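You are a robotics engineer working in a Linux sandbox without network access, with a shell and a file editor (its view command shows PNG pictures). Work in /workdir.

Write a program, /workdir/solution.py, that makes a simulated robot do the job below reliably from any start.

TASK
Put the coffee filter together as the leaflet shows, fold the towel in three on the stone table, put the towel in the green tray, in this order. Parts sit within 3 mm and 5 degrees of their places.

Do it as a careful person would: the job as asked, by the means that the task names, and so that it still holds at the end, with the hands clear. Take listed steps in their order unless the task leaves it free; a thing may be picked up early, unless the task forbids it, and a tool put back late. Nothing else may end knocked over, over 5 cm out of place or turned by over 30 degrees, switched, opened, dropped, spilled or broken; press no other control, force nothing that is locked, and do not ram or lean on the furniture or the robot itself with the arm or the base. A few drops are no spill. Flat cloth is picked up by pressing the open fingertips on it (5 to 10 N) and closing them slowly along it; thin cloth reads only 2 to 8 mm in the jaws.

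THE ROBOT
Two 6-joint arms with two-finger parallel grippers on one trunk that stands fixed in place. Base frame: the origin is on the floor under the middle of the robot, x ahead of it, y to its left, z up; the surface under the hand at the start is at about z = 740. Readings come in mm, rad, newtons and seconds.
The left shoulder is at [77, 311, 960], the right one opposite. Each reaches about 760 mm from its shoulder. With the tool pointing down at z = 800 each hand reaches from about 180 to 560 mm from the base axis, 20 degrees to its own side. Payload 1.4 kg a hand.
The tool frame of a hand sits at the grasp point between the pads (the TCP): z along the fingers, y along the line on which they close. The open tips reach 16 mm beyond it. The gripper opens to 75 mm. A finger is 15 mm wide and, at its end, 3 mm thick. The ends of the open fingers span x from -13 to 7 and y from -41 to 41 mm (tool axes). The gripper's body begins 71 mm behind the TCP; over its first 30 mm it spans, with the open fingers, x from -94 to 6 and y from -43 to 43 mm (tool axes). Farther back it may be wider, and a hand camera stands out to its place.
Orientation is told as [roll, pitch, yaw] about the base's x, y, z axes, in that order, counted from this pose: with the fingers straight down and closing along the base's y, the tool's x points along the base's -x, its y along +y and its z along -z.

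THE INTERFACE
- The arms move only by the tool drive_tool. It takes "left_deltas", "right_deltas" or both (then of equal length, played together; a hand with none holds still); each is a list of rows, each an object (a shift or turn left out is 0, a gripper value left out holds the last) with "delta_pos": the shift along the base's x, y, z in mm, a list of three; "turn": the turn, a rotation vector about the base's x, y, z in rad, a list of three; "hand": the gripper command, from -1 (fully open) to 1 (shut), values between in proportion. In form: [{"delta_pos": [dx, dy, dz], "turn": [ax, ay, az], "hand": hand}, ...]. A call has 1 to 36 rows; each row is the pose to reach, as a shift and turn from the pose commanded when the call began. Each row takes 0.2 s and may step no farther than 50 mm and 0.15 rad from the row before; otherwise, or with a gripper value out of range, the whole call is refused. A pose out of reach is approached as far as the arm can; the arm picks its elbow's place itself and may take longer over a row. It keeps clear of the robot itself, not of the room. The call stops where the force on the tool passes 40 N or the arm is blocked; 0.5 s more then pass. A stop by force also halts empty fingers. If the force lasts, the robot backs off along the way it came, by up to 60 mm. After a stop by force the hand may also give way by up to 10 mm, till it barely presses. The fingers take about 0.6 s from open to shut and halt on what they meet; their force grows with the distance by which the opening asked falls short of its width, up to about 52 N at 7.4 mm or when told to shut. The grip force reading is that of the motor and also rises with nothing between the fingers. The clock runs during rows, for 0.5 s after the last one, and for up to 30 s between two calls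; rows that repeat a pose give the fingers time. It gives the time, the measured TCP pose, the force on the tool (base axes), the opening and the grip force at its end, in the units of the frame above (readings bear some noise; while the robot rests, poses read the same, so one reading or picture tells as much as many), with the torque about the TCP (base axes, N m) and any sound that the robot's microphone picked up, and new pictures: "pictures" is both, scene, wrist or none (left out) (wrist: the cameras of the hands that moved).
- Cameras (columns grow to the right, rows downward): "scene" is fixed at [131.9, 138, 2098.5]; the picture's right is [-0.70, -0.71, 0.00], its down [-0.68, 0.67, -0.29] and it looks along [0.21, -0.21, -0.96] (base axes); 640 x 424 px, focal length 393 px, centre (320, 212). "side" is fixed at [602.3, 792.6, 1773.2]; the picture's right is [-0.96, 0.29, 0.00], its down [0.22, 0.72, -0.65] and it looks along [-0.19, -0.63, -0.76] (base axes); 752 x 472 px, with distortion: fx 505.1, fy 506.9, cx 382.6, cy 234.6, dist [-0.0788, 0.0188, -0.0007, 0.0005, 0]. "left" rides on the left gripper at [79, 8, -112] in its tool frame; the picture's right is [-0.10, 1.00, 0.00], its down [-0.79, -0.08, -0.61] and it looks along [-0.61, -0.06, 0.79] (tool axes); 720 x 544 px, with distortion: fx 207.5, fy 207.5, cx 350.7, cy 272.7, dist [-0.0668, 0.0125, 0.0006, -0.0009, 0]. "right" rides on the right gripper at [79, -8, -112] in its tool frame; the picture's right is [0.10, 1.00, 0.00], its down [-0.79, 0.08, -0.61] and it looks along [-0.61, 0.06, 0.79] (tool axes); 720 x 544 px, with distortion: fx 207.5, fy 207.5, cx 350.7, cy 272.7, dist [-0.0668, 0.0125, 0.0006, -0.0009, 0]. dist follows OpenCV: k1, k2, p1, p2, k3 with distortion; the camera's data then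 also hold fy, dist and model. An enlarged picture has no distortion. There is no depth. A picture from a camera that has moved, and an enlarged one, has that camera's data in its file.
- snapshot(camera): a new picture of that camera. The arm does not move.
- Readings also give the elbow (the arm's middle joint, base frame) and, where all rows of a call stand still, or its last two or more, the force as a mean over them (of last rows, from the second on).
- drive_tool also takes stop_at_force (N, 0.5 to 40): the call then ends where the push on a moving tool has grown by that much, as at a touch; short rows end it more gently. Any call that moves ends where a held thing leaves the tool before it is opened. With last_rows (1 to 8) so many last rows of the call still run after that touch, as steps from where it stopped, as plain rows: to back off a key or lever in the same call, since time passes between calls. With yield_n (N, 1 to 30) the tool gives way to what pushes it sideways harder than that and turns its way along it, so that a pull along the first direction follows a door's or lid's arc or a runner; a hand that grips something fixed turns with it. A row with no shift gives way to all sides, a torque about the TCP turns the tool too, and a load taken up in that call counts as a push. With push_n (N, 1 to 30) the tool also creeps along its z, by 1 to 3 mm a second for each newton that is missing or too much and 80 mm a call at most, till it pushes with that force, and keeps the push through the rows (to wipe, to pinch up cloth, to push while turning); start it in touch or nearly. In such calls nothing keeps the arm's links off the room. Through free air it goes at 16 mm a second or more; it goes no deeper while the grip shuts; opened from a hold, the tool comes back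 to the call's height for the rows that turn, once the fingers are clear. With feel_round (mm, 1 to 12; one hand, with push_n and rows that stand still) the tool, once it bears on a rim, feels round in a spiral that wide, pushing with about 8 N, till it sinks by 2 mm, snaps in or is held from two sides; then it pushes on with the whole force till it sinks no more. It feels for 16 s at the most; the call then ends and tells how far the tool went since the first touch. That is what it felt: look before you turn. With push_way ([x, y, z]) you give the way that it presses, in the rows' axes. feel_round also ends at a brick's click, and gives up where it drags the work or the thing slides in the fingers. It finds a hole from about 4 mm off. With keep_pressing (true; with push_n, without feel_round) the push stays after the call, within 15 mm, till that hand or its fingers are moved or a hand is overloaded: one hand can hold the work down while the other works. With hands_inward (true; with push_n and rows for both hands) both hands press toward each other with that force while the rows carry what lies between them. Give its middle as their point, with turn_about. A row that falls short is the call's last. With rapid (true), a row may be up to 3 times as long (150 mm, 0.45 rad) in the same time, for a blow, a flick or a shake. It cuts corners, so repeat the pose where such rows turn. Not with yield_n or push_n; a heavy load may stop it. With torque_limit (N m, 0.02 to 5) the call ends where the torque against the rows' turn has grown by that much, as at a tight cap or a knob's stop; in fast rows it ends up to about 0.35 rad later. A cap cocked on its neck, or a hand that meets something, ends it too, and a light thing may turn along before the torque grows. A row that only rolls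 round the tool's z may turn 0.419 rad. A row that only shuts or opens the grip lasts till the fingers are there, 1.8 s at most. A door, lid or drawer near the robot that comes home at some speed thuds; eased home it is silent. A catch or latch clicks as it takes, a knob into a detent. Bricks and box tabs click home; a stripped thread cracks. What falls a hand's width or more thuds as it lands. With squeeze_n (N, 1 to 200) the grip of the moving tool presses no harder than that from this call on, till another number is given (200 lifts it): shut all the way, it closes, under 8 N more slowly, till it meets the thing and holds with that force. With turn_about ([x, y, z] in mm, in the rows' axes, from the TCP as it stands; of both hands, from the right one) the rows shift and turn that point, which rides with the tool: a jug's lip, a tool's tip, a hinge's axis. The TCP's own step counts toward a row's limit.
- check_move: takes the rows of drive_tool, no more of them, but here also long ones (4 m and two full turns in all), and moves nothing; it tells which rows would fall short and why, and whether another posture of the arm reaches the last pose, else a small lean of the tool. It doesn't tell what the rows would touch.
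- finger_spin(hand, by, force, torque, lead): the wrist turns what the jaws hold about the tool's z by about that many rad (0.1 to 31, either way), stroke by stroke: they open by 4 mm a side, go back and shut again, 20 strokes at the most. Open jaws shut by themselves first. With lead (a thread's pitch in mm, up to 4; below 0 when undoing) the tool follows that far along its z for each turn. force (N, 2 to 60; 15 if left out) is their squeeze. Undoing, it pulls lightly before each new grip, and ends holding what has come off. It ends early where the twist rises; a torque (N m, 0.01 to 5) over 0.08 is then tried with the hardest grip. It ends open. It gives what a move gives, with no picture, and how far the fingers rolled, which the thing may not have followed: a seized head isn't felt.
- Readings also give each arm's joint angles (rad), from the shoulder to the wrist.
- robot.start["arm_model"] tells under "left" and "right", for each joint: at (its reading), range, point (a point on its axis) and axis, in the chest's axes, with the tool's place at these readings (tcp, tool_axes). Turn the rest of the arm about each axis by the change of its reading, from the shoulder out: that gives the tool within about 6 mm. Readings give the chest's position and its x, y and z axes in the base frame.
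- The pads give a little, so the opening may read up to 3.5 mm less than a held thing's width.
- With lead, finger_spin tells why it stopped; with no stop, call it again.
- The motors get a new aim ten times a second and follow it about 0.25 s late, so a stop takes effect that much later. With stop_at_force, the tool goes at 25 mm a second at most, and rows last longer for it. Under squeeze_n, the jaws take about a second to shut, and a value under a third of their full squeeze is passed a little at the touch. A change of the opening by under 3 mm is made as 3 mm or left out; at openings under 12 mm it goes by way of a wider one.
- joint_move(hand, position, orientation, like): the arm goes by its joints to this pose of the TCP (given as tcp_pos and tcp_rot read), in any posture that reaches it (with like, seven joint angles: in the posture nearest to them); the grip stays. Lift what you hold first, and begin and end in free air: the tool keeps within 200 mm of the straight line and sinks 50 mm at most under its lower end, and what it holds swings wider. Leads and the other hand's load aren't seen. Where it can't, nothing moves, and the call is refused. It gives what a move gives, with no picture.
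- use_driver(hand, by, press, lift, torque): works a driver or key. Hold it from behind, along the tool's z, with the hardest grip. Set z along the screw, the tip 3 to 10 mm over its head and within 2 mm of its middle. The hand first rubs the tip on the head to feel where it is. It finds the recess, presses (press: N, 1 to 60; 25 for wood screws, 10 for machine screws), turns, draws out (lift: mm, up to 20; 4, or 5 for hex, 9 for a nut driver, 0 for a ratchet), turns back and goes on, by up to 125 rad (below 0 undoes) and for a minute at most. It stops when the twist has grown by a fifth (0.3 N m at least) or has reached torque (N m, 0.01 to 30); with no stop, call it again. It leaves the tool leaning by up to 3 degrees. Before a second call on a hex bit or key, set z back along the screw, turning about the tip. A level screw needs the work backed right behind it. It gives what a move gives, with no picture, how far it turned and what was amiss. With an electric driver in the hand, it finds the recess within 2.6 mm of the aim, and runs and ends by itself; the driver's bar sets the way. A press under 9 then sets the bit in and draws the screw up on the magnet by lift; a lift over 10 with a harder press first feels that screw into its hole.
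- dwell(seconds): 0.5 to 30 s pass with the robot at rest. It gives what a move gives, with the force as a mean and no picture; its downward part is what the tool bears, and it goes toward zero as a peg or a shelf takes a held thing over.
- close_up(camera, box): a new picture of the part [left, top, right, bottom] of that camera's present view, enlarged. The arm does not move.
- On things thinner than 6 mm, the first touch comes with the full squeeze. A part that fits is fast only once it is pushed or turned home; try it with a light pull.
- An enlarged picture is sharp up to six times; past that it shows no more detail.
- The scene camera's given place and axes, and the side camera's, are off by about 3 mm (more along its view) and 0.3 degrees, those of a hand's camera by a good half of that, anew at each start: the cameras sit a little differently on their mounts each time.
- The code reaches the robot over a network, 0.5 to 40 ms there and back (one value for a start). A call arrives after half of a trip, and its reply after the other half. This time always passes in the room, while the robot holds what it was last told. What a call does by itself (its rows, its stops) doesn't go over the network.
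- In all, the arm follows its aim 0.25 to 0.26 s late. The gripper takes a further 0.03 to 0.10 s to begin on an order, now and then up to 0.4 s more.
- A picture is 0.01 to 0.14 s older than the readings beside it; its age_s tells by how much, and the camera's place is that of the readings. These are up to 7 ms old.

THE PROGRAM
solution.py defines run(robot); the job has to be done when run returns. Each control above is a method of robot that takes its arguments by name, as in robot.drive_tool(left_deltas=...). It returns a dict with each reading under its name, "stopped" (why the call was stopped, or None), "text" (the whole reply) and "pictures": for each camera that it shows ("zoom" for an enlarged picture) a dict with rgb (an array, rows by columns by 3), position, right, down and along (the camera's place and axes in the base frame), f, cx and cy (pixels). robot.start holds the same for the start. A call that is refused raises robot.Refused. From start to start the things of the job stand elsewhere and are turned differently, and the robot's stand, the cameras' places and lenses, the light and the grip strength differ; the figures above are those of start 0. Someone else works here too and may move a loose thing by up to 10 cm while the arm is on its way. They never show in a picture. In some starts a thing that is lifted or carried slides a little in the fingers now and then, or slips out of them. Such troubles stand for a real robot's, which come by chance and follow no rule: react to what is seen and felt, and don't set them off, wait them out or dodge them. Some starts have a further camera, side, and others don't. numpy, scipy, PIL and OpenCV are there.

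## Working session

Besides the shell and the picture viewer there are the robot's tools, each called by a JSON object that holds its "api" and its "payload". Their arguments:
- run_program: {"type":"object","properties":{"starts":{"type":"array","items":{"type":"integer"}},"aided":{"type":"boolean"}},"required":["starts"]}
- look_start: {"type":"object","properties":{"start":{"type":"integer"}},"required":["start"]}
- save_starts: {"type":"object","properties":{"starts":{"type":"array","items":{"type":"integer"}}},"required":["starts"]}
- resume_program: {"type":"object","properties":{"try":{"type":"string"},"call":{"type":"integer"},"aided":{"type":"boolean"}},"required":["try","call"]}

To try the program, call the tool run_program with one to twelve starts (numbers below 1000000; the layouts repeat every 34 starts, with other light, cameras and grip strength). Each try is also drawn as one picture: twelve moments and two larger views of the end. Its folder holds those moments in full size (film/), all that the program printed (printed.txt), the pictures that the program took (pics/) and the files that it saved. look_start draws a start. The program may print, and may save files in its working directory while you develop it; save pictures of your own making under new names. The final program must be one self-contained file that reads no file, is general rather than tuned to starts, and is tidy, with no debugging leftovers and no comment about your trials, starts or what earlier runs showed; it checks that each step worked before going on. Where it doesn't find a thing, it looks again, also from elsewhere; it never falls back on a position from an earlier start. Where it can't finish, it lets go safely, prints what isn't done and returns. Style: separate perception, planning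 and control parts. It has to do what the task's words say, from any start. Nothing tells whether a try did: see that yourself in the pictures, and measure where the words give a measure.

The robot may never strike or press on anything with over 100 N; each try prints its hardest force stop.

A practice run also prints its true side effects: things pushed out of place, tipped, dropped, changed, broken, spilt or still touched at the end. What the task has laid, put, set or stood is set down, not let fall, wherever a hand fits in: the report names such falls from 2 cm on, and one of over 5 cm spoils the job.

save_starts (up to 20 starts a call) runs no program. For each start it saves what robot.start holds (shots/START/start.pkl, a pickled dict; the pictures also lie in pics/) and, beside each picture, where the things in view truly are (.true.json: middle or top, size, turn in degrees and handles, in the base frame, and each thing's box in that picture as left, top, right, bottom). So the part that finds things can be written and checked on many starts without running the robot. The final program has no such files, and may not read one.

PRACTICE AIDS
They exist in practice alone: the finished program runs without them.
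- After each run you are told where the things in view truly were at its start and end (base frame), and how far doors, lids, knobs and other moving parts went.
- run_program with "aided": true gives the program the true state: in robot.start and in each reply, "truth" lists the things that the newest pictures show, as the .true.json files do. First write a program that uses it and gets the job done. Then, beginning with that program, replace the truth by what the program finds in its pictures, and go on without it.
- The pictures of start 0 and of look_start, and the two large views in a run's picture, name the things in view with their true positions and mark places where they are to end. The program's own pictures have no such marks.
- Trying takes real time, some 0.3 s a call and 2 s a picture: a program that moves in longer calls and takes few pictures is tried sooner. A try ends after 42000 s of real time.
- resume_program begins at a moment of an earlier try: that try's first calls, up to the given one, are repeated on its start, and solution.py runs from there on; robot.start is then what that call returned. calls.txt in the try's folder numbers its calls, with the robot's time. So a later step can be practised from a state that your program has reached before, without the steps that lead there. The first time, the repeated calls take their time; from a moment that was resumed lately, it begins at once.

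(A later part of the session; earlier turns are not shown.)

```bash
cd /workdir; cat src/d_room.py src/dd_parts.py src/f_plan.py src/fa_plan_filter.py
```

```text
# ======================================================================== perception: the room

def soft(x):
    """0 below -0.5, 1 above 0.5 and a ramp between."""
    return np.clip(x + 0.5, 0, 1)


def disc(radius):
    return cv2.getStructuringElement(cv2.MORPH_ELLIPSE, (2 * int(radius) + 1,) * 2)


def blobs(mask):
    """The connected parts of a mask, the largest first."""
    count, labels, stats, _ = cv2.connectedComponentsWithStats(mask.astype(np.uint8))
    return [labels == i for i in sorted(range(1, count), key=lambda i: -stats[i, cv2.CC_STAT_AREA])[:12]]


def table_colour(view):
    """The colour of the bare table in a picture: that of the brighter half of the work area."""
    grid = Grid((430, -100), 260, 12)
    pixels = grid.pixels(view, TABLE_Z)
    colours = sample(cv2.GaussianBlur(view.rgb, (0, 0), 1.5), pixels)[pixels[..., 0] >= 0].astype(float) + 1
    if len(colours) < 20:
        colours = view.rgb[::8, ::8].reshape(-1, 3).astype(float) + 1
    return np.median(colours[colours[:, 1] >= np.median(colours[:, 1])], axis=0)


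class Colours:
    """What each pixel looks like, judged against the table's colour."""

    def __init__(self, view, table=None, blur=0.8):
        table = table_colour(view) if table is None else table
        self.relative = cv2.GaussianBlur(view.rgb.astype(np.float32), (0, 0), blur) / table.astype(np.float32)
        log = np.log(self.relative + 0.03)
        self.red, self.blue, self.light = log[..., 0] - log[..., 1], log[..., 2] - log[..., 1], log[..., 1]
        self.table = (soft((0.10 - abs(self.red)) / 0.08) * soft((0.13 - abs(self.blue)) / 0.08)
                      * soft((self.light + 0.8) / 0.3))
        self.tray = soft((-self.red - 0.25) / 0.4)
        self.board = soft((self.red - 0.12) / 0.16) * soft((-self.light - 0.15) / 0.3)


SLABS = {"tray": (TRAY_SIZE, TRAY_RIM_Z, 25.0), "board": (BOARD_SIZE, BOARD_Z, 8.0)}


def slab_outline(name, place, eye):
    """Points on the straight edges that bound the tray or the board as seen from eye.

    Gives them in the slab's own frame, with the edges' outward normals.
    """
    (length, width), top, corner = SLABS[name]
    eye = Rect(place[:2], place[2], length, width).local(eye)
    points, normals = [], []
    for normal, reach, span in (((1, 0), length, width), ((-1, 0), length, width),
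                                ((0, 1), width, length), ((0, -1), width, length)):
        normal = np.array(normal, float)
        z = TABLE_Z + 0.5 if eye @ normal > reach / 2 else top - 0.5
        for s in np.arange(corner - span / 2, span / 2 - corner, 8.0):
            points.append(at(normal * reach / 2 + left_of(normal) * s, z))
            normals.append(at(normal, 0))
    return np.array(points), np.array(normals)


def placed(points, place):
    return points @ rotation([0, 0, place[2]]).T + at(place, 0)


def match_outline(view, colours, name, place, search):
    """Where a slab's edges show near their expected places: own points, pixels, pixel normals."""
    own, normals = slab_outline(name, place, view.position)
    points = placed(own, place)
    seen = view.sees(points, 6) & (abs(np.linalg.norm(view.project(points) - view.centre, axis=1))
                                   < 1.7 * view.focal[0])
    own, normals, points = own[seen], normals[seen], points[seen]
    if not len(own):
        return own, np.zeros((0, 2)), np.zeros((0, 2))
    pixels = view.project(points)
    along = view.project(placed(own + np.cross(UP, normals), place)) - pixels
    across = np.c_[-along[:, 1], along[:, 0]] / np.linalg.norm(along, axis=1, keepdims=True)
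    across *= np.sign(np.sum((view.project(placed(own + normals, place)) - pixels) * across, 1))[:, None]
    span, offsets = 10, np.arange(-search - 5, search + 5.1, 0.5)
    lines = pixels[:, None] + across[:, None] * offsets[None, :, None]
    slab = np.cumsum(sample(getattr(colours, name), lines), 1) / span
    table = np.cumsum(sample(colours.table, lines), 1) / span
    score = ((2 * slab[:, span:-span] - slab[:, :-2 * span] - slab[:, 2 * span:])
             * (table[:, 2 * span:] - table[:, span:-span] > 0.25))
    good, best = score.max(1) > 0.4, score.argmax(1) + span
    tint = sample(colours.relative[..., 0] - colours.relative[..., 1], lines) * (1 if name == "board" else -1)
    near = best[:, None] + np.arange(-5, 6)
    drop = np.maximum(-np.take_along_axis(np.diff(tint, axis=1), near, 1), 0) ** 2 + 1e-9
    shift = np.sum(drop * (offsets[near] + 0.25), 1) / drop.sum(1)
    return own[good], (pixels + across * shift[:, None])[good], across[good]


def outline_error(view, place, match):
    own, pixels, across = match
    return np.sum((view.project(placed(own, place)) - pixels) * across, 1)


def find_slab(view, name):
    """The place (x, y, direction) of the tray or the board in a picture from above, or None."""
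    (length, width), top, _ = SLABS[name]
    colours, grid = Colours(view), Grid((430, -100), 560, 5)
    pixels = grid.pixels(view, top)
    slab, table = sample(getattr(colours, name), pixels), sample(colours.table, pixels)
    reach = int(length / 2 + 50) // grid.step
    local = np.stack(np.meshgrid(*[np.arange(-reach, reach + 1)] * 2), -1)[..., ::-1] * grid.step
    best, place = 0.0, None
    for angle in np.radians(np.arange(-90, 90, 4)):
        distance = Rect((0, 0), angle, length, width).distance(local)
        inside, around = (distance < 0).astype(np.float32), ((distance > 4) & (distance < 30)).astype(np.float32)
        score = (cv2.filter2D(slab - 0.5 * table, -1, inside / inside.sum(), borderType=cv2.BORDER_CONSTANT)
                 + cv2.filter2D(0.5 * table - slab, -1, around / around.sum(), borderType=cv2.BORDER_CONSTANT))
        _, value, _, cell = cv2.minMaxLoc(score)
        if value > best:
            best, place = value, np.r_[grid.world(cell), angle]
    if best < 0.45:
        return None
    for search in (8, 4, 3):
        match = match_outline(view, colours, name, place, search)
        if len(match[0]) < 20:
            return None
        place = fit(lambda x: outline_error(view, x, match), place, place, [10, 10, 0.1], 1.0)
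    return place


def calibrate(kinematics, scene_views, hand_shots, places):
    """Both arms' errors and the scene camera's error, from views of the tray and the board.

    hand_shots are (view, side, joint readings, lean); places are the slabs' rough places.
    Also gives the slabs' places and the misfit of each camera's edge points.
    """
    names = list(places)
    cameras = ["scene"] * len(scene_views) + [side for _, side, _, _ in hand_shots]
    colours = [Colours(view) for view in scene_views + [shot[0] for shot in hand_shots]]
    mean = np.r_[ArmErrors.MEAN, ArmErrors.MEAN, np.zeros(9), np.concatenate([places[name] for name in names])]
    spread = np.r_[ArmErrors.SPREAD, ArmErrors.SPREAD, 3, 3, 5, [0.005] * 3, [0.5] * 3, [30, 30, 0.1] * len(names)]

    def unpack(x):
        arms = {side: ArmErrors(kinematics[side], x[8 * i:8 * i + 8]) for i, side in enumerate(SIDES)}
        views = ([correct_scene(view, x[16:22]) for view in scene_views]
                 + [arms[side].correct(view, q, lean) for view, side, q, lean in hand_shots])
        return arms, views, dict(zip(names, x[25:].reshape(-1, 3)))

    def errors(x):
        _, views, slabs = unpack(x)
        edge_bias = dict(zip(SIDES + ("scene",), x[22:25]))
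        return [np.concatenate([outline_error(view, slabs[name], match[name]) for name in names]) - edge_bias[camera]
                for view, match, camera in zip(views, matches, cameras)]

    x = mean
    for search, scale in ((40, 16.0), (25, 8.0), (12, 4.0), (6, 2.5), (4, 2.0)):
        _, views, slabs = unpack(x)
        matches = [{name: match_outline(view, tint, name, slabs[name], 5 if camera == "scene" else search)
                    for name in names} for view, tint, camera in zip(views, colours, cameras)]
        weights = [3.0 if camera == "scene" else 1.0 for camera in cameras]
        x = fit(lambda x: np.concatenate([w * e for w, e in zip(weights, errors(x))]), x, mean, spread / 2, scale, 3)
    misfit = {camera: np.abs(np.concatenate([e for e, c in zip(errors(x), cameras) if c == camera]))
              for camera in set(cameras)}
    arms, _, slabs = unpack(x)
    return arms, x[16:22], slabs, misfit


# ======================================================================== perception: the filter's parts

class Kind:
    """A part's measures, from its foot: its round top face, its grip and its seat above the cup's foot."""

    def __init__(self, name, radius, level, height, grip_width, grip_level, seat):
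        self.name, self.radius, self.level, self.height = name, radius, level, height
        self.grip_width, self.grip_level, self.seat = grip_width, grip_level, seat


CUP = Kind("cup", 27.25, 58.0, 58.0, 56.0, 38.0, 0.0)
CHAMBER = Kind("chamber", 27.25, 68.0, 68.0, 56.0, 48.0, 51.0)
PLUNGER = Kind("plunger", 22.35, 3.0, 50.0, 13.0, 46.0, 58.0)
LID = Kind("lid", 27.25, 8.0, 26.0, 16.0, 21.0, 112.0)
TUBES, BORE = (CUP, CHAMBER), 25.7


class Part:
    """A part in its place: the middle of its round top face, and its axis."""

    def __init__(self, kind, centre, axis=UP, seen=0.0):
        self.kind, self.centre, self.axis, self.seen = kind, np.array(centre, float), unit(axis), seen

    @property
    def tilt(self):
        return float(np.arccos(np.clip(self.axis[2], -1, 1)))

    @property
    def lowest(self):
        return self.point(0)[2] - 24 * np.sin(self.tilt)

    def point(self, level):
        return self.centre + (level - self.kind.level) * self.axis

    def moved(self, turn, shift):
        return Part(self.kind, turn @ self.centre + shift, turn @ self.axis, self.seen)

    def post(self):
        """An upright cylinder round the part: x, y, radius and top."""
        slant = np.sin(self.tilt)
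        return (*self.point(self.kind.height / 2)[:2], self.kind.radius + slant * self.kind.height / 2,
                self.point(self.kind.height)[2] + slant * self.kind.radius)


class Sight:
    """A picture of steel parts. Their tops mirror the bluish ceiling, and the tubes are dark inside."""

    def __init__(self, view, table):
        colours = Colours(view, table, 1.0)
        self.view = view
        self.shine = np.clip((colours.blue - colours.red) / 0.15, -0.3, 1.5) * (1 - colours.tray)
        self.dark = -np.log(colours.relative.mean(axis=-1) + 0.03) / 2

    def discs(self, middle):
        """The rays from the camera to the round steel faces near a place, the clearest first."""
        grid = Grid(middle, 280, 2.0)
        shine = np.clip(1.5 * sample(self.shine, grid.pixels(self.view, BOARD_Z + 35)), 0, 1)
        radii = np.hypot(*np.mgrid[-19:20, -19:20]) * grid.step
        inside, ring = (cv2.filter2D(shine, -1, (mask / mask.sum()).astype(np.float32))
                        for mask in (radii < 23, (radii > 31) & (radii < 38)))
        score, rays = cv2.GaussianBlur(inside - 1.2 * ring, (0, 0), 2), []
        while score.max() > 0.2 and len(rays) < 7:
            cell = cv2.minMaxLoc(score)[3]
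            rays.append(unit(at(grid.world(cell), BOARD_Z + 35) - self.view.position))
            cv2.circle(score, cell, 19, 0, -1)
        return rays

    def shows_knob(self, plunger):
        """Whether the plunger's knob shines against the dark inside of the chamber."""
        rings = at(np.multiply.outer([1.5, 3.0, 4.5, 10.0, 12.0], heading(np.linspace(0, 2 * np.pi, 24))), 0)
        contrasts = []
        for shift in itertools.product(range(-6, 7, 2), repeat=2):
            dark = sample(self.dark, self.view.project(plunger.point(PLUNGER.height) + at(shift, 0) + rings))
            contrasts.append(np.percentile(dark[3:], 35) - np.percentile(dark[:3], 75))
        return max(contrasts) > 0.2

    def track(self, guess, reach, depth, slant, arc=np.pi, bore=False):
        """A part fitted to the edge of its top face, or of its bore, on the arc that faces the camera.

        The guess may be off by reach sideways, depth along its axis and slant in tilt.
        """
        view, cue, radius = (self.view, self.dark, BORE) if bore else (self.view, self.shine, guess.kind.radius)
        x = first = np.r_[guess.centre, guess.axis[:2] / guess.axis[2]]
        angles = np.linspace(-arc, arc, 90, endpoint=False)[:, None]

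        def misfit(x):
            axis = unit([x[3], x[4], 1])
            hits = view.position + rays * ((x[:3] - view.position) @ axis / (rays @ axis))[:, None]
            return np.linalg.norm(hits - x[:3], axis=1) - radius

        for search in np.geomspace(reach, 1.2, 4):
            axis = unit([x[3], x[4], 1])
            aside = unit(np.cross(axis, view.position - x[:3]))
            spokes = np.cos(angles) * np.cross(aside, axis) + np.sin(angles) * aside
            radii = radius + np.arange(-search - 1, search + 1, 0.1)
            pixels = view.project(x[:3] + spokes[:, None] * radii[:, None])
            sums = np.cumsum(sample(cue, pixels), axis=1) / 10
            inner, outer = sums[:, 10:-10] - sums[:, :-20], sums[:, 20:] - sums[:, 10:-10]
            drop = (inner - outer) * soft((inner - 0.25) / 0.3)
            good = (drop.max(axis=1) > 0.22) & view.sees(x[:3] + radius * spokes, 8)
            if good.sum() < 12:
                return Part(guess.kind, guess.centre, guess.axis)
            rays = view.rays(pixels[good, drop.argmax(axis=1)[good] + 10])
            x = fit(misfit, x, first, [reach, reach, depth, slant, slant], search / 5, 4)
        return Part(guess.kind, x[:3], [x[3], x[4], 1], float(np.sum(abs(misfit(x)) < 0.35)) / len(angles))


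# ======================================================================== planning: ways for the hands

HAND_BALLS = np.array([(-3, 0, 5), (-25, 0, -30), (-42, 0, -114), (79, 0, -112), (-44, 0, -150), (-44, 0, -200),
                       (-44, 0, -240)], float)
BALL_RADII = np.array([30, 35, 65, 28, 42, 45, 45, 40, 40, 40, 40], float)
TRAVEL_Z = 935.0


def arm_balls(arm, position, axes):
    """The middles of the balls that cover the hand, its camera and the forearm."""
    hand = position[..., None, :] + np.swapaxes(axes @ HAND_BALLS.T, -1, -2)
    return np.concatenate([hand, arm.kinematics.forearm(position, axes)], axis=-2)


def outside(*excesses):
    """The distance from a box, given by how far a point lies beyond each of its faces."""
    excess = np.array(np.broadcast_arrays(*excesses))
    return np.linalg.norm(np.maximum(excess, 0), axis=0) + np.minimum(excess.max(axis=0), 0)


class Room:
    """The space on and over the table. The tray and the board stand side by side along its front edge."""

    def __init__(self, tray, board, posts=()):
        self.tray, self.board, self.posts = tray, board, list(posts)
        frame = Rect((tray.middle + board.middle) / 2, angle_of(board.middle - tray.middle) - np.pi / 2, 0, 0)
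        self.table = Rect(frame.point(65, 0), frame.angle, 500, norm(board.middle - tray.middle) + 500)

    def floor_space(self, xy):
        """How far points on the table are from its bounds and from all that stands on it."""
        return np.min([-self.table.distance(xy), self.tray.distance(xy), self.board.distance(xy),
                       self.post_space(xy)], axis=0)

    def post_space(self, xy):
        return np.min([np.linalg.norm(xy[..., :2] - post[:2], axis=-1) - post[2] for post in self.posts], axis=0)

    def ball_space(self, arm, balls):
        """The least gap between an arm's balls and the table, leaflet, walls, own stand and posts."""
        x, y, z = np.moveaxis(balls, -1, 0)
        along, across = np.moveaxis(self.table.local(balls), -1, 0)
        gaps = [z - TABLE_Z + 1000 * (np.arange(len(BALL_RADII)) < 2), 470 - along, outside(265 - along, z - 1020),
                across + self.table.width / 2 + 15, outside(x - 150, abs(y) - 420, z - 850)]
        for px, py, radius, top in self.posts + [(*arm.kinematics.base, 40.0, 1000.0)]:
            gaps.append(outside(np.hypot(x - px, y - py) - radius, z - top))
        return np.min(np.min(gaps, axis=0) - BALL_RADII, axis=-1)


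def stance(xy, z, yaw, roll=0.0):
    """Where the fingertips are, and how the hand is turned and rolled; its tilt is left to the planner."""
    return np.array([xy[0], xy[1], z, yaw, roll], float)


class Route:
    """Tool poses that take the fingertips of one or both hands, in step, through their stances.

    lack is the most by which a pose falls short of room or reach. With an endless step only the
    stances themselves are judged.
    """

    TILTS = np.arange(-0.5, 1.31, 0.05)
    MARGIN = 14.0

    def __init__(self, room, arms, ways, step=45.0, best_tilt=0.1):
        self.room, self.arms, self.best_tilt = room, arms, best_tilt
        rows, first_tilts = {}, {}
        for side in ways:
            position, axes = arms[side].aim
            roll, pitch, yaw = Rotation.from_matrix(axes * [-1, 1, -1]).as_euler("xyz")
            rows[side], first_tilts[side] = [np.r_[position + axes @ FINGERTIP, yaw, roll]], -pitch
        for goals, size in zip(zip(*ways.values()), np.broadcast_to(step, len(next(iter(ways.values()))))):
            moves = [goal - rows[side][-1] for side, goal in zip(ways, goals)]
            count = int(np.ceil(max(max(norm(move[:3]) / size, 375 * norm(move[3:]) / size, 0.5) for move in moves)))
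            for side, move in zip(ways, moves):
                rows[side] += [rows[side][-1] + move * (i + 1) / count for i in range(count)]
        self.poses, self.tilts, self.lack = {}, {}, 0.0
        for side in ways:
            self.choose_tilts(side, np.array(rows[side][1:]), first_tilts[side], 1000 / np.max(step))
        left, right = (arm_balls(arms[side], *self.poses.get(side, arms[side].aim)) for side in SIDES)
        gaps = np.linalg.norm(left[..., None, :] - right[..., None, :, :], axis=-1) - BALL_RADII - BALL_RADII[:, None]
        self.arm_gap = np.nanmin(gaps)
        self.lack = max(self.lack, self.MARGIN + 3 - self.arm_gap)

    def choose_tilts(self, side, stances, first, stiffness):
        """The smoothest outward tilts near the best one with which the arm reaches the stances and keeps clear."""
        arm = self.arms[side]
        axes = attitude(stances[:, 4:], -self.TILTS, stances[:, 3:4])
        positions = stances[:, None, :3] - axes @ FINGERTIP
        lack = np.nan_to_num(np.maximum(self.MARGIN - self.room.ball_space(arm, arm_balls(arm, positions, axes)), 0))
        lack += 3.0 * ~arm.reaches(positions, axes) + 100.0 * ~arm.reaches(positions, axes, 0.0)
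        change = stiffness * (self.TILTS[:, None] - self.TILTS) ** 2
        total, links = stiffness * (self.TILTS - first) ** 2, []
        for cost in 10 * lack + abs(self.TILTS - self.best_tilt):
            links.append(np.argmin(total + change, axis=1))
            total = np.min(total + change, axis=1) + cost
        chosen = [int(total.argmin())]
        for link in links[:0:-1]:
            chosen.insert(0, link[chosen[0]])
        index = np.arange(len(stances)), np.array(chosen)
        self.poses[side], self.tilts[side] = (positions[index], axes[index]), self.TILTS[chosen]
        self.lack = max(self.lack, float(lack[index].max()))

    def paths(self, openings=None):
        return {side: [(p, r, openings and openings[side]) for p, r in zip(*poses)]
                for side, poses in self.poses.items()}


# ======================================================================== planning: the filter

PAD = np.array([-2.0, 0.0, 9.0])
CLEARANCE = 35.0


def jaw_width(kind):
    return min(kind.grip_width + 22, FULL_OPENING)


def hand_gap(position, axes, opening, posts):
    """The least gap between the posts and a hand with its jaws at this opening."""
    half = opening / 2
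    balls = np.array([(-3, half + 1, 9, 8), (-5, half + 2, -10, 11), (-10, half + 2, -38, 17), (-22, half + 2, -22, 12),
                      (-45, half + 2, -48, 16), (-20, 25, -88, 24), (-72, 25, -88, 24), (-42, 0, -125, 62),
                      (79, 0, -112, 28)])
    balls = np.r_[balls, balls * [1, -1, 1, 1]]
    x, y, z = np.moveaxis(position[..., None] + axes @ balls[:, :3].T, -2, 0)
    gaps = [outside(np.hypot(x - px, y - py) - radius, z - top) - balls[:, 3] for px, py, radius, top in posts]
    return np.min(gaps + [np.full(x.shape, 99.0)], axis=(0, -1))


class FilterPlanner:
    """Chooses the cup's site, and how the hand is turned to take and to set each part."""

    TILTS = np.arange(0.0, 1.11, 0.1)[:, None]
    TURNS = np.linspace(-1.8, 1.8, 19)

    def __init__(self, arms, tray, board):
        self.arms, self.board, self.room = arms, board, Room(tray, board)
        self.arm = min(arms.values(), key=lambda arm: norm(arm.kinematics.base - board.middle))

    def holds(self, part, others, lift):
        """Hand attitudes on a part, by tilt and turn, and the worth of each from its seat up to lift."""
        yaws = self.arm.kinematics.bearing(part.centre) + self.TURNS
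        axes = turn_onto(UP, part.axis) @ attitude(0.0, -self.TILTS, yaws)
        worth = []
        for level in (0.0, lift):
            position = part.point(part.kind.grip_level + level) - axes @ PAD
            gap = hand_gap(position, axes, jaw_width(part.kind), [other.post() for other in others])
            space = np.nan_to_num(self.room.ball_space(self.arm, arm_balls(self.arm, position, axes)))
            room = np.minimum(gap, space - 3)
            worth.append(np.where(self.arm.reaches(position, axes) & (room > 0), np.minimum(room, 12), -np.inf))
        return axes, np.min(worth, axis=0) - 20 * abs(self.TILTS - 0.3) - 2 * abs(self.TURNS)

    def grasps(self, part, goal, others):
        """Pairs of attitudes in which the hand takes a part and sets it in its goal, the best first."""
        under = [other for other in others if norm((other.centre - goal.centre)[:2]) < 20]
        entry = max([other.point(other.kind.height)[2] - goal.point(0)[2] for other in under] + [0.0])
        take, take_worth = self.holds(part, others, CLEARANCE)
        give, give_worth = self.holds(goal, [other for other in others if other not in under], entry + CLEARANCE)
        worth = take_worth + give_worth.max(axis=1, keepdims=True)
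        if under:
            worth[(self.TILTS[:, 0] < 0.15) | (self.TILTS[:, 0] > (0.55 if part.kind is PLUNGER else 0.75))] = -np.inf
        order = zip(*np.unravel_index(np.argsort(-worth, axis=None), worth.shape))
        return [(take[i, j], give[i, give_worth[i].argmax()]) for i, j in order if np.isfinite(worth[i, j])]

    def standing(self, kind, xy):
        return Part(kind, at(xy, (BOARD_Z if self.board.distance(xy) < 0 else TABLE_Z) + kind.level))

    def likeness(self, part, foot):
        """How well a fit shows, and how well its height suits a part with its foot so high over the ground."""
        ground = part.point(0) - foot * UP
        on_board = (part.tilt < 0.07 or foot) and self.board.distance(ground) < 3
        error = part.lowest - foot - (BOARD_Z if on_board else TABLE_Z)
        return part.seen - (error / 12) ** 2 - (part.tilt > 0.5)

    def stands_firm(self, cup):
        """Whether the cup stands level and clear of the board's edge, even if it is nudged outward."""
        outward = heading(self.arm.kinematics.bearing(cup.centre))
        edges = self.board.distance(cup.point(0)[:2] + np.outer([0, 10], outward))
        return cup.tilt < 0.06 and (edges.max() < -14 or edges.min() > 30)

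    def can_build(self, cup, others):
        """Whether the hand can set the other parts on the cup where it stands."""
        return self.stands_firm(cup) and all(
            np.isfinite(self.holds(seated(kind, cup), others, CLEARANCE + 25)[1][2:6]).any() for kind in (CHAMBER, LID))

    def spots(self, part, others):
        """A part as it would stand on the free spots of the board, the nearest first."""
        spots = self.board.point(*np.mgrid[-125:126:5, -40:41:5].reshape(2, -1))
        for xy in sorted(spots, key=lambda xy: norm(xy - part.point(0)[:2])):
            if all(norm(xy - other.post()[:2]) > other.post()[2] + part.kind.radius + 15 for other in others):
                yield self.standing(part.kind, xy)

    def look_route(self, xy, z):
        """The route to a pose from which the hand's camera looks down on a place at a slant, or None."""
        bearing = self.arm.kinematics.bearing(xy)
        for back, turn in itertools.product((10, 60, 110, -40), (0, 0.7, -0.7, 1.3, -1.3)):
            way = {self.arm.side: [stance(xy[:2] - back * heading(bearing + turn), z, bearing + turn)]}
            route = Route(self.room, self.arms, way, 45.0, 0.25)
            if route.lack <= 0:
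                return route
        return None


def seated(kind, cup):
    """A part of this kind in its place on the cup."""
    return Part(kind, cup.point(kind.seat + kind.level), cup.axis)
```

```bash
cd /workdir; cat src/g_control.py src/h_job.py; cat dev/harness.py dev/cl0.py dev/fl.py dev/e13.py dev/z_wrap.py dev/mk.sh
```

```text
# ======================================================================== control

class Arm:
    """One arm: its readings, its true pose and an estimate of the pose last commanded."""

    FRICTION = np.array([0.0015, 0.005, 0.003, 0.013, 0.011, 0.013])

    def __init__(self, side, start):
        self.side, self.sign = side, 1.0 if side == "left" else -1.0
        self.kinematics = Kinematics(start["arm_model"][side], start["chest position"], start["chest axes"])
        self.errors = ArmErrors(self.kinematics)
        self.lean, self.lead, self.unsure = np.zeros(6), np.zeros(6), True
        self.read(start)
        self.aim = self.pose

    def read(self, reply):
        self.joints = np.array(reply[self.side + "_joint angles"], float)[Kinematics.JOINTS]
        self.read_pose = (np.array(reply[self.side + "_tcp_pos"], float), attitude(*reply[self.side + "_tcp_rot"]))
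        self.opening = float(reply[self.side + "_opening"])
        self.force = np.array(reply[self.side + "_contact_force"], float)

    @property
    def angles(self):
        return self.joints + self.errors.shift(self.joints, self.lean)

    @property
    def pose(self):
        return self.kinematics.forward(self.angles)

    def reaches(self, position, axes, margin=0.08):
        """For each pose, whether all joints keep this margin to the ends of their ranges."""
        q = self.kinematics.inverse(position, axes) - self.errors.values[:6]
        low, high = self.kinematics.limits.T
        bent = q[..., 2] > self.kinematics.straight_elbow + 0.2 + 2.5 * margin
        return bent & np.all((q > low + margin) & (q < high - margin), axis=-1)

    def angles_for(self, position, axes):
        """The true joint angles for a pose, with the fingers leaning outward where only that reaches."""
        hinge = at(-left_of(heading(self.kinematics.bearing(position))), 0)
        choices = Rotation.from_rotvec(np.arange(0.0, 1.0, 0.02)[:, None] * hinge).as_matrix() @ axes
        good = self.reaches(position, choices, 0.0)
        if not good.any():
            raise Failure(f"the {self.side} hand cannot reach {np.round(position).tolist()}")
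        return self.kinematics.inverse(position, choices[good.argmax()])

    def reading_for(self, angles, lean):
        return angles - self.errors.shift(angles - self.errors.values[:6], lean)

    def least_tilt(self, point, yaw, own=np.zeros(3), margin=0.08):
        """The least outward tilt at which the tool's point own reaches each point; inf if none does."""
        tilts = np.arange(0.0, 1.55, 0.05)
        axes = attitude(0.0, -tilts, np.asarray(yaw)[..., None])
        good = self.reaches(np.asarray(point)[..., None, :] - axes @ own, axes, margin)
        return np.where(good.any(-1), tilts[good.argmax(-1)], np.inf)

    def commands(self, path, reversal):
        """Joint commands along a path, each led by the friction that the joint will meet."""
        q, lean, lead, plan = self.angles, self.lean, self.lead, []
        for position, axes, _ in path:
            goal = self.angles_for(position, axes)
            new_lean = np.clip(lean + (goal - q) / (0.001 + 0.15 * self.FRICTION), -1, 1)
            lead = lead + reversal * (new_lean - lean) * self.FRICTION
            q, lean = goal, new_lean
            plan.append((self.reading_for(goal, lean) + lead, lean))
        return plan

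    def arrived(self, command, lean, moved, plain):
        """Update the friction estimate after a call that ended at this command."""
        expected = lean * self.FRICTION
        surprise = command - self.joints - expected
        odd = not plain or np.any(abs(surprise) > 0.02 + self.FRICTION)
        self.lean = lean
        self.lead = expected if odd or self.unsure else expected + np.where(moved, 0.5, 1.0) * surprise
        self.unsure = odd


def line(start, position=None, axes=None, opening=None, step=40.0, count=None):
    """Waypoints (position, axes, opening) on the straight way from start."""
    position = start[0] if position is None else np.asarray(position, float)
    turn = np.zeros(3) if axes is None else rotvec(axes @ start[1].T)
    count = count or int(max(1, np.ceil(norm(position - start[0]) / step), np.ceil(norm(turn) / 0.12)))
    return [(start[0] + (position - start[0]) * i / count, rotation(turn * i / count) @ start[1], opening)
            for i in range(1, count + 1)]


def through(start, poses, step=40.0):
    """Waypoints from start through poses given as (position, axes) or (position, axes, opening)."""
    path = []
    for pose in poses:
        path += line(path[-1] if path else start, *pose, step=step)
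    return path


def stretched(path, count):
    """The same path in count waypoints."""
    poses = []
    for u in np.linspace(0, len(path) - 1, count + 1)[1:]:
        (p0, r0, _), (p1, r1, opening) = path[int(u)], path[int(np.ceil(u))]
        poses.append((p0 + (p1 - p0) * (u % 1), rotation(rotvec(r1 @ r0.T) * (u % 1)) @ r0, opening))
    return poses


class Rig:
    """The robot's arms and cameras, in true poses."""

    def __init__(self, robot):
        self.robot = robot
        self.arms = {side: Arm(side, robot.start) for side in SIDES}
        self.scene_error = np.zeros(6)
        self.lenses = {name: View(robot.start["pictures"][name]) for name in SIDES + ("scene",)}
        for side, arm in self.arms.items():
            position, axes = arm.read_pose
            self.lenses[side] = self.lenses[side].moved(axes.T, -axes.T @ position)
        self.stopped, self.cut_short, self.still = None, False, True

    def take(self, reply):
        for arm in self.arms.values():
            arm.read(reply)
        self.cut_short = bool(reply["stopped"]) or "stopped in row" in reply["text"]
        self.stopped, self.still = reply["stopped"], False

    def rest(self):
        """Let the arms come to rest, so that a picture fits the readings."""
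        if not self.still:
            self.take(self.robot.dwell(seconds=0.5))
            self.still = True

    @staticmethod
    def rows(arm, commands, openings):
        p0, r0 = arm.kinematics.forward(arm.joints + arm.lead)
        rows = []
        for command, opening in zip(commands, openings):
            position, axes = arm.kinematics.forward(command)
            rows.append({"delta_pos": (position - p0).tolist(), "turn": rotvec(axes @ r0.T).tolist()})
            if opening is not None:
                rows[-1]["hand"] = float(np.clip(1 - 2 * opening / FULL_OPENING, -1, 1))
        return rows

    def schedule(self, paths, reversal):
        """For each arm (command, lean, opening) per row, with steps that are too long divided."""
        count = max(len(path) for path in paths.values())
        plans, parts = {}, np.ones(count, int)
        for side, path in paths.items():
            arm = self.arms[side]
            path = path + path[-1:] * (count - len(path))
            plans[side] = [(arm.joints + arm.lead, arm.lean, None)] + [
                (command, lean, point[2]) for (command, lean), point in zip(arm.commands(path, reversal), path)]
            poses = [arm.kinematics.forward(entry[0]) for entry in plans[side]]
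            for i, ((p0, r0), (p1, r1)) in enumerate(zip(poses, poses[1:])):
                size = max(norm(p1 - p0) / 49, norm(rotvec(r1 @ r0.T)) / 0.147)
                parts[i] = max(parts[i], 1 if size < 1 else np.ceil(1.2 * size))
        return {side: [(a[0] + (b[0] - a[0]) * (k + 1) / n, b[1], b[2])
                       for a, b, n in zip(plan, plan[1:], parts) for k in range(n)] for side, plan in plans.items()}

    def play(self, paths, reversal=1.0, **options):
        """Move the hands along their paths together; tells whether they got to the ends."""
        plans = self.schedule(paths, reversal)
        count, whole = len(next(iter(plans.values()))), True
        size = int(np.ceil(count / np.ceil(count / 36)))
        for first in range(0, count, size):
            chunks = {side: plan[first:first + size] for side, plan in plans.items()}
            before = {side: self.arms[side].joints for side in chunks}
            rows = {side + "_deltas": self.rows(self.arms[side], [c[0] for c in chunk], [c[2] for c in chunk])
                    for side, chunk in chunks.items()}
            self.take(self.robot.drive_tool(**rows, **options))
            for side, chunk in chunks.items():
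                arm = self.arms[side]
                gaps = [norm(entry[0] - arm.joints) for entry in chunk]
                short = self.cut_short or norm(arm.kinematics.forward(chunk[-1][0])[0] - arm.read_pose[0]) > 25
                command, lean, _ = chunk[int(np.argmin(gaps))] if short else chunk[-1]
                arm.arrived(command, lean, abs(arm.joints - before[side]) > 0.003, not short)
                whole &= not short
            if not whole:
                break
        for side, path in paths.items():
            self.arms[side].aim = path[-1][:2] if whole else self.arms[side].pose
        return whole

    def move(self, side, position=None, axes=None, opening=None, step=40.0, **options):
        return self.play({side: line(self.arms[side].aim, position, axes, opening, step)}, **options)

    def move_all(self, poses, step=40.0, **options):
        """Take several hands through their poses, in step with each other from pose to pose."""
        paths = {side: [] for side in poses}
        for goals in zip(*poses.values()):
            starts = {side: paths[side][-1] if paths[side] else self.arms[side].aim for side in poses}
            count = max(len(line(starts[side], *goal, step=step)) for side, goal in zip(poses, goals))
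            for side, goal in zip(poses, goals):
                paths[side] += line(starts[side], *goal, count=count)
        return self.play(paths, **options)

    def settle(self, poses, tolerance=1.5, tries=3):
        """Work off what friction has left between the hands and their poses."""
        for _ in range(tries):
            paths = {}
            for side, (position, axes) in poses.items():
                p, r = self.arms[side].pose
                if norm(p - position) > tolerance or norm(rotvec(r @ axes.T)) > 0.012 * tolerance:
                    self.arms[side].unsure = True
                    self.arms[side].lead = self.arms[side].lean * Arm.FRICTION
                    paths[side] = line((p, r), position, axes, step=15.0)
            if not paths:
                break
            self.play(paths, reversal=0.75)

    def shift(self, side, way, **options):
        """Move a hand by this much from where it truly is, without turning it."""
        start = self.arms[side].pose
        return self.play({side: line(start, start[0] + way, step=10.0)}, **options)

    def nudge(self, side, own, goal, tolerance, tries=4):
        """Bring the tool's point own to the goal with the three stiff joints alone."""
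        arm = self.arms[side]
        for attempt in range(tries):
            self.rest()
            position, axes, points, hinges = arm.kinematics.chain(arm.angles)
            point = position + axes @ own
            if norm((goal - point) * [1, 1, 0.6]) < tolerance:
                break
            step = np.linalg.solve(np.cross(hinges[:3], point - points[:3]).T, goal - point)
            self.play({side: [(*arm.kinematics.forward(arm.angles + np.r_[step, 0, 0, 0]), None)]},
                      reversal=0.7 if attempt == 0 else 0.35)

    def stand(self, openings, **options):
        """Work the fingers through these openings (None holds) with no step of the arms."""
        rows = {side + "_deltas": [{} if w is None else {"hand": float(np.clip(1 - 2 * w / FULL_OPENING, -1, 1))}
                                   for w in widths] for side, widths in openings.items()}
        self.take(self.robot.drive_tool(**rows, **options))
        if "push_n" in options:
            for side in openings:
                arm = self.arms[side]
                arm.aim, arm.unsure = arm.pose, True

    def is_clear(self, paths):
        """Whether the robot itself finds these paths free and in reach."""
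        rows = {}
        for side, path in paths.items():
            arm = self.arms[side]
            commands = [command for command, _ in arm.commands(path[::-1][::1 + len(path) // 36][::-1], 0.0)]
            rows[side + "_deltas"] = self.rows(arm, commands, [None] * len(commands))
        return "short" not in self.robot.check_move(**rows)["text"]

    def true_view(self, camera, view):
        if camera == "scene":
            return correct_scene(view, self.scene_error)
        arm = self.arms[camera]
        return arm.errors.correct(view, arm.joints, arm.lean)

    def lens(self, camera):
        """A camera as it now truly stands, without a new picture."""
        if camera == "scene":
            return self.true_view(camera, self.lenses[camera])
        position, axes = self.arms[camera].read_pose
        return self.true_view(camera, self.lenses[camera].moved(axes, position))

    def raw_picture(self, camera):
        self.rest()
        return View(self.robot.snapshot(camera=camera)["pictures"][camera])

    def picture(self, camera):
        return self.true_view(camera, self.raw_picture(camera))

    def close_up(self, camera, points):
        """An enlarged picture that holds these points, as far as the camera sees them."""
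        self.rest()
        lens = self.lens(camera)
        pixels = np.clip(lens.project(points), 0, lens.size)
        low, high = pixels.min(0), pixels.max(0)
        half = lens.size * np.clip(np.max((high - low) / lens.size), 1 / 6, 0.95) / 2
        middle = np.clip((low + high) / 2, half, lens.size - half)
        box = [int(round(v)) for v in np.r_[middle - half, middle + half]]
        return self.true_view(camera, View(self.robot.close_up(camera=camera, box=box)["pictures"]["zoom"]))


def around(point, radius):
    """Points that bound a ball."""
    return np.asarray(point, float) + radius * np.r_[np.eye(3), -np.eye(3)]


# ======================================================================== the job: common steps

SAFE_Z = TRAVEL_Z + FINGERTIP[2]


class Bench:
    """The rig and what is known of the table."""

    def __init__(self, rig):
        self.rig = rig
        self.slabs, self.posts, self.table_colours = {}, [], {}

    @property
    def room(self):
        return Room(self.slab("tray"), self.slab("board"), self.posts)

    def slab(self, name):
        return Rect(self.slabs[name][:2], self.slabs[name][2], *SLABS[name][0])

    def rest_pose(self, side):
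        arm = self.rig.arms[side]
        return at(arm.kinematics.base + [115, 30 * arm.sign], 1030), attitude(0.0, -0.35, 0.0)

    def way_up(self, side):
        """A pose straight above the hand, clear of all that stands on the table."""
        arm = self.rig.arms[side]
        position, axes = arm.aim
        if position[2] >= SAFE_Z:
            return position, axes
        return np.array([max(position[0], 270.0), position[1], SAFE_Z]), axes

    def park(self, sides=SIDES):
        """Draw the hands back over the platform, out of the scene camera's view of the table."""
        sides = [side for side in sides if norm(self.rig.arms[side].aim[0] - self.rest_pose(side)[0]) > 20]
        if sides:
            self.rig.move_all({side: [self.way_up(side), self.rest_pose(side)] for side in sides}, step=46.0)

    def survey_poses(self, side):
        """Varied hand poses from which the camera sees the tray and the board."""
        arm = self.rig.arms[side]
        middle = np.mean([place[:2] for place in self.slabs.values()], axis=0)
        bearing = np.clip(arm.kinematics.bearing(middle), -0.85, 0.85)
        poses = []
        for swing, reach, z, tilt, turn in ((0.0, 290, 960, 0.05, 0.35), (-0.45, 330, 885, 0.0, -0.3),
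                                            (-0.4, 420, 900, 0.0, 0.6), (-0.15, 510, 930, 0.4, 0.9),
                                            (0.1, 490, 940, 0.35, -0.1), (0.15, 400, 885, -0.1, -0.4),
                                            (0.1, 340, 900, 0.0, 0.8)):
            direction = bearing - arm.sign * swing
            position = at(arm.kinematics.base + reach * heading(direction), z)
            position[0] = max(position[0], 280.0)
            yaw = direction + arm.sign * turn
            tilt = max(tilt, arm.least_tilt(position, yaw, margin=0.15))
            if tilt < 1.0:
                poses.append((position, attitude(0.0, -tilt, yaw)))
        return poses

    def calibrate(self):
        """Find the tray and the board, and with them the errors of the arms and the scene camera."""
        rig = self.rig
        self.park()
        scene = rig.raw_picture("scene")
        self.slabs = {name: find_slab(scene, name) for name in SLABS}
        shots = []
        for side in SIDES:
            arm = rig.arms[side]
            for pose in self.survey_poses(side):
                rig.move(side, *pose, step=46.0)
                view = rig.raw_picture(side)
                shots.append((view, side, arm.joints, arm.lean))
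            self.table_colours[side] = np.median([table_colour(shot[0]) for shot in shots if shot[1] == side], axis=0)
            self.park([side])
        self.table_colours["scene"] = table_colour(scene)
        errors, rig.scene_error, self.slabs, misfit = calibrate(
            {side: arm.kinematics for side, arm in rig.arms.items()}, [scene], shots, self.slabs)
        for side, arm in rig.arms.items():
            arm.errors = errors[side]
            arm.aim = arm.pose
        return misfit, scene, shots


# ---- development harness
import os, sys, time, pickle
np.set_printoptions(precision=1,suppress=True,linewidth=170)
def start_no(): return int(os.getcwd().split('_start')[1].split('_')[0])
def _register():
    import types
    m=types.ModuleType(__name__); m.__dict__.update(globals()); sys.modules[__name__]=m
class Spy:
    def __init__(s,robot):
        _register()
        s.r=robot; s.start=robot.start; s.Refused=robot.Refused; s.n=0; s.t0=time.time(); s.t=0
        s.truth={t['name']:t for t in robot.start.get('truth',[])}
        sys.stdout=open('log.txt','w',buffering=1)
    def __getattr__(s,name):
        if name.startswith('__'): raise AttributeError(name)
        def call(**kw):
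            r=getattr(s.r,name)(**kw); s.n+=1; s.last=r; s.t=r.get('time_s',s.t)
            for t in r.get('truth',[]): s.truth[t['name']]=t
            notes=[l for l in r.get('text','').split('\n') if not l.startswith(('time_s','left_','right_','chest','left joints allow','right joints allow','taken','every row')) and 'of its own' not in l and l.strip()]
            if name=='drive_tool':
                print('#%d t=%.0f/%.0f'%(s.n,s.t,time.time()-s.t0),*['%s[%d] %s F%s op %s'%(h[0],len(kw[h+'_deltas']),r[h+'_tcp_pos'],r[h+'_contact_force'],r[h+'_opening']) for h in SIDES if h+'_deltas' in kw],{k:v for k,v in kw.items() if 'deltas' not in k} or '',*[n[:220] for n in notes])
            elif notes and name!='dwell': print('#%d'%s.n,name,*[n[:220] for n in notes])
            return r
        return call
def checkpoint(obj,rig,name):
    spy=rig.robot; rig.stand({'left':[None]}); rig.robot=None
    pickle.dump((obj,spy.n,spy.truth),open('ck_%s.pkl'%name,'wb')); rig.robot=spy; print('CHECKPOINT',name,spy.n)
def restore(robot,run,name):
    _register()
    obj,n,truth=pickle.load(open('/workdir/runs/%s_start%d/ck_%s.pkl'%(run,start_no(),name),'rb'))
    spy=Spy(robot); spy.n=n; spy.truth=truth; obj.rig.robot=spy; return obj
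def side_view(spy,P,rad):
    if not hasattr(Spy,'sv'): Spy.sv=View(spy.start['pictures']['side'] if 'side' in spy.start.get('pictures',{}) else spy.snapshot(camera='side')['pictures']['side'])
    v=Spy.sv; u=v.project(np.array(P,float)); h=v.size*np.clip(2*rad*v.focal[0]/norm(v.position-P)/v.size[1],1/6,.95)/2; u=np.clip(u,h,v.size-h)
    spy.close_up(camera='side',box=[int(a) for a in np.r_[u-h,u+h]])
def toff(B):
    T=B.rig.robot.truth; return at((B.slabs['tray'][:2]-T['green tray']['centre'][:2]+B.slabs['board'][:2]-T['coffee filter board']['centre'][:2])/2,0)
def look(B,rad=260,park=True,tag=''):
    if park: B.park()
    spy=B.rig.robot; z=B.rig.close_up('scene',around(spy.truth['towel']['centre'],rad)); t=spy.truth['towel']; C=np.array(t['own_corners'])
    print('LOOK #%d'%spy.n,tag,C.astype(int).tolist(),[int(norm(C[i]-C[i-1])) for i in range(4)],t['lies_open'],t['top_z'],{k:v for k,v in t.items() if k not in('name','centre','corners','own_corners','lies_open','top_z','box')} or '')
    g=Grid((430,B.mid),300,1.25); im=sample(z.rgb,g.pixels(z,741))[::-1,::-1].copy(); cv2.putText(im,'%d #%d %s'%(start_no(),spy.n,tag),(5,20),0,.7,(255,255,0),2); cv2.imwrite('top_%03d.png'%spy.n,im[...,::-1])
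    pickle.dump((z,t,B.slabs,toff(B)),open('look_%03d.pkl'%spy.n,'wb'))
    return C+toff(B),np.array(t['centre'])+toff(B)
def begin(robot):
    spy=Spy(robot); rig=Rig(spy); B=Bench(rig); s=start_no()
    mis,scene,shots=B.calibrate(); pickle.dump((scene,shots,spy.truth),open('cal.pkl','wb'))
    print('CAL',{k:(len(v),round(float(np.median(v)),2)) for k,v in mis.items()},*[np.r_[np.degrees(a.errors.values[:6]),a.errors.values[6:]] for a in rig.arms.values()],B.slabs['tray'][:2]-spy.truth['green tray']['centre'][:2],B.slabs['board'][:2]-spy.truth['coffee filter board']['centre'][:2])
    B.mid=(B.slabs['tray'][1]+90+B.slabs['board'][1]-65)/2
    checkpoint(B,rig,'cal'); return B
TN={'cup':'plain filter cup','chamber':'pierced filter chamber','plunger':'filter plunger','lid':'filter lid'}
_track=Sight.track; FD={'ims':{},'J':None}
def track(self,guess,*a,**kw):
    p=_track(self,guess,*a,**kw); J=FD['J']; spy=J.rig.robot; n=spy.n; view=self.view
    if n not in FD['ims']: FD['ims']={n:np.clip(view.rgb*1.4,0,255).astype(np.uint8),'k':0}; FD['rec']=[]
    im=FD['ims'][n]; k=FD['ims']['k']; FD['ims']['k']+=1
    for q,col in ((guess,(255,255,0)),(p,(0,255,0) if p.seen>.3 else (255,0,0))):
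        R=turn_onto(UP,q.axis)
        for u in view.project(q.centre+at(heading(np.arange(0,6.28,.2))*q.kind.radius,0)@R.T): cv2.circle(im,(int(u[0]),int(u[1])),2,col,-1)
    cv2.putText(im,'%d #%d %s %.2f t%.1f'%(start_no(),n,p.kind.name,p.seen,np.degrees(p.tilt)),(5,58+28*k),0,.9,(255,255,255),2); cv2.imwrite('p_%03d.jpg'%n,im[...,::-1])
    t=spy.truth.get(TN[p.kind.name]); e=p.point(p.kind.height/2)-t['centre']-toff(J.bench) if t else None
    if p.seen>.25 or a[0]<10: print('TRACK #%d'%n,p.kind.name,'seen %.2f'%p.seen,'moved',p.centre-guess.centre,'tilt %.1f/%s'%(np.degrees(p.tilt),t and t['tilt']),'err',e)
    FD['rec'].append((guess,a,p))
    if FD.get('save'): pickle.dump((view,J.bench.table_colours[J.side],FD['rec'],dict(spy.truth),toff(J.bench),J.arm.pose),open('p_%03d.pkl'%n,'wb'))
    return p
Sight.track=track
def note(J,tag,x=0,side=False):
    T=J.rig.robot.truth
    if not T: return
    c=np.array(T[TN['cup']]['centre']); 
    if side: side_view(J.rig.robot,c+[0,0,60],70); cv2.imwrite('s_%03d.png'%J.rig.robot.n,J.rig.robot.last['pictures']['zoom']['rgb'][...,::-1])
    else: J.rig.robot.snapshot(camera=J.side)
    c=np.array(T[TN['cup']]['centre'])
    print('NOTE #%d'%J.rig.robot.n,tag,np.round(x,1),{n[:3]:((np.array(T[TN[n]]['centre'])-c).astype(int).tolist(),T[TN[n]]['tilt']) for n in TN if n!='cup' and TN[n] in T and norm((np.array(T[TN[n]]['centre'])-c)[:2])<30},'cup',c,T[TN['cup']]['tilt'])
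def logged(cls,name):
    f=getattr(cls,name)
    def g(s,*a,**k):
        r=f(s,*a,**k); print('STEP',name,[getattr(getattr(x,'kind',x),'name','') for x in a[:1]],r if isinstance(r,(bool,np.bool_)) else '','built',s.built,[k.name for k in s.loose]); return r
    setattr(cls,name,g)
for _n in ('survey','add','relocate','leave','in_place'): logged(FilterJob,_n)
_knob=Sight.shows_knob
def shows_knob(self,p):
    r=_knob(self,p); n=FD['J'].rig.robot.n; pickle.dump((self.view,FD['J'].bench.table_colours[FD['J'].side],p),open('k_%03d.pkl'%n,'wb')); print('STEP knob',r); return r
Sight.shows_knob=shows_knob
for _n in ('slip_on','lower_into'):
    def _w(f,n=_n):
        def g(J,*a):
            h,u=f(J,*a)
            note(J,n,-99 if h is None or u is None else (J.placed(h).point(0)-u.point(h.kind.seat-u.kind.seat))); return h,u
        return g
    setattr(FilterJob,_n,_w(getattr(FilterJob,_n)))
def run(robot):
    B=begin(robot); J=FilterJob(B); FD['J']=J
    J.run(); note(J,'END')
    B.park(); checkpoint(B,B.rig,'filter')

_run=run
def run(robot):
    import traceback
    try: _run(robot)
    except Exception: print('EXC',traceback.format_exc())
#!/bin/bash
# usage: mk.sh [dev files...] -> solution.py = src/*.py + dev files
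cd /workdir/dev; if [ $# -gt 0 ]; then cat $(LC_ALL=C ls ../src/*.py) "$@" z_wrap.py; else cat $(LC_ALL=C ls ../src/*.py); fi > /workdir/solution.py; python3 -m py_compile /workdir/solution.py
```

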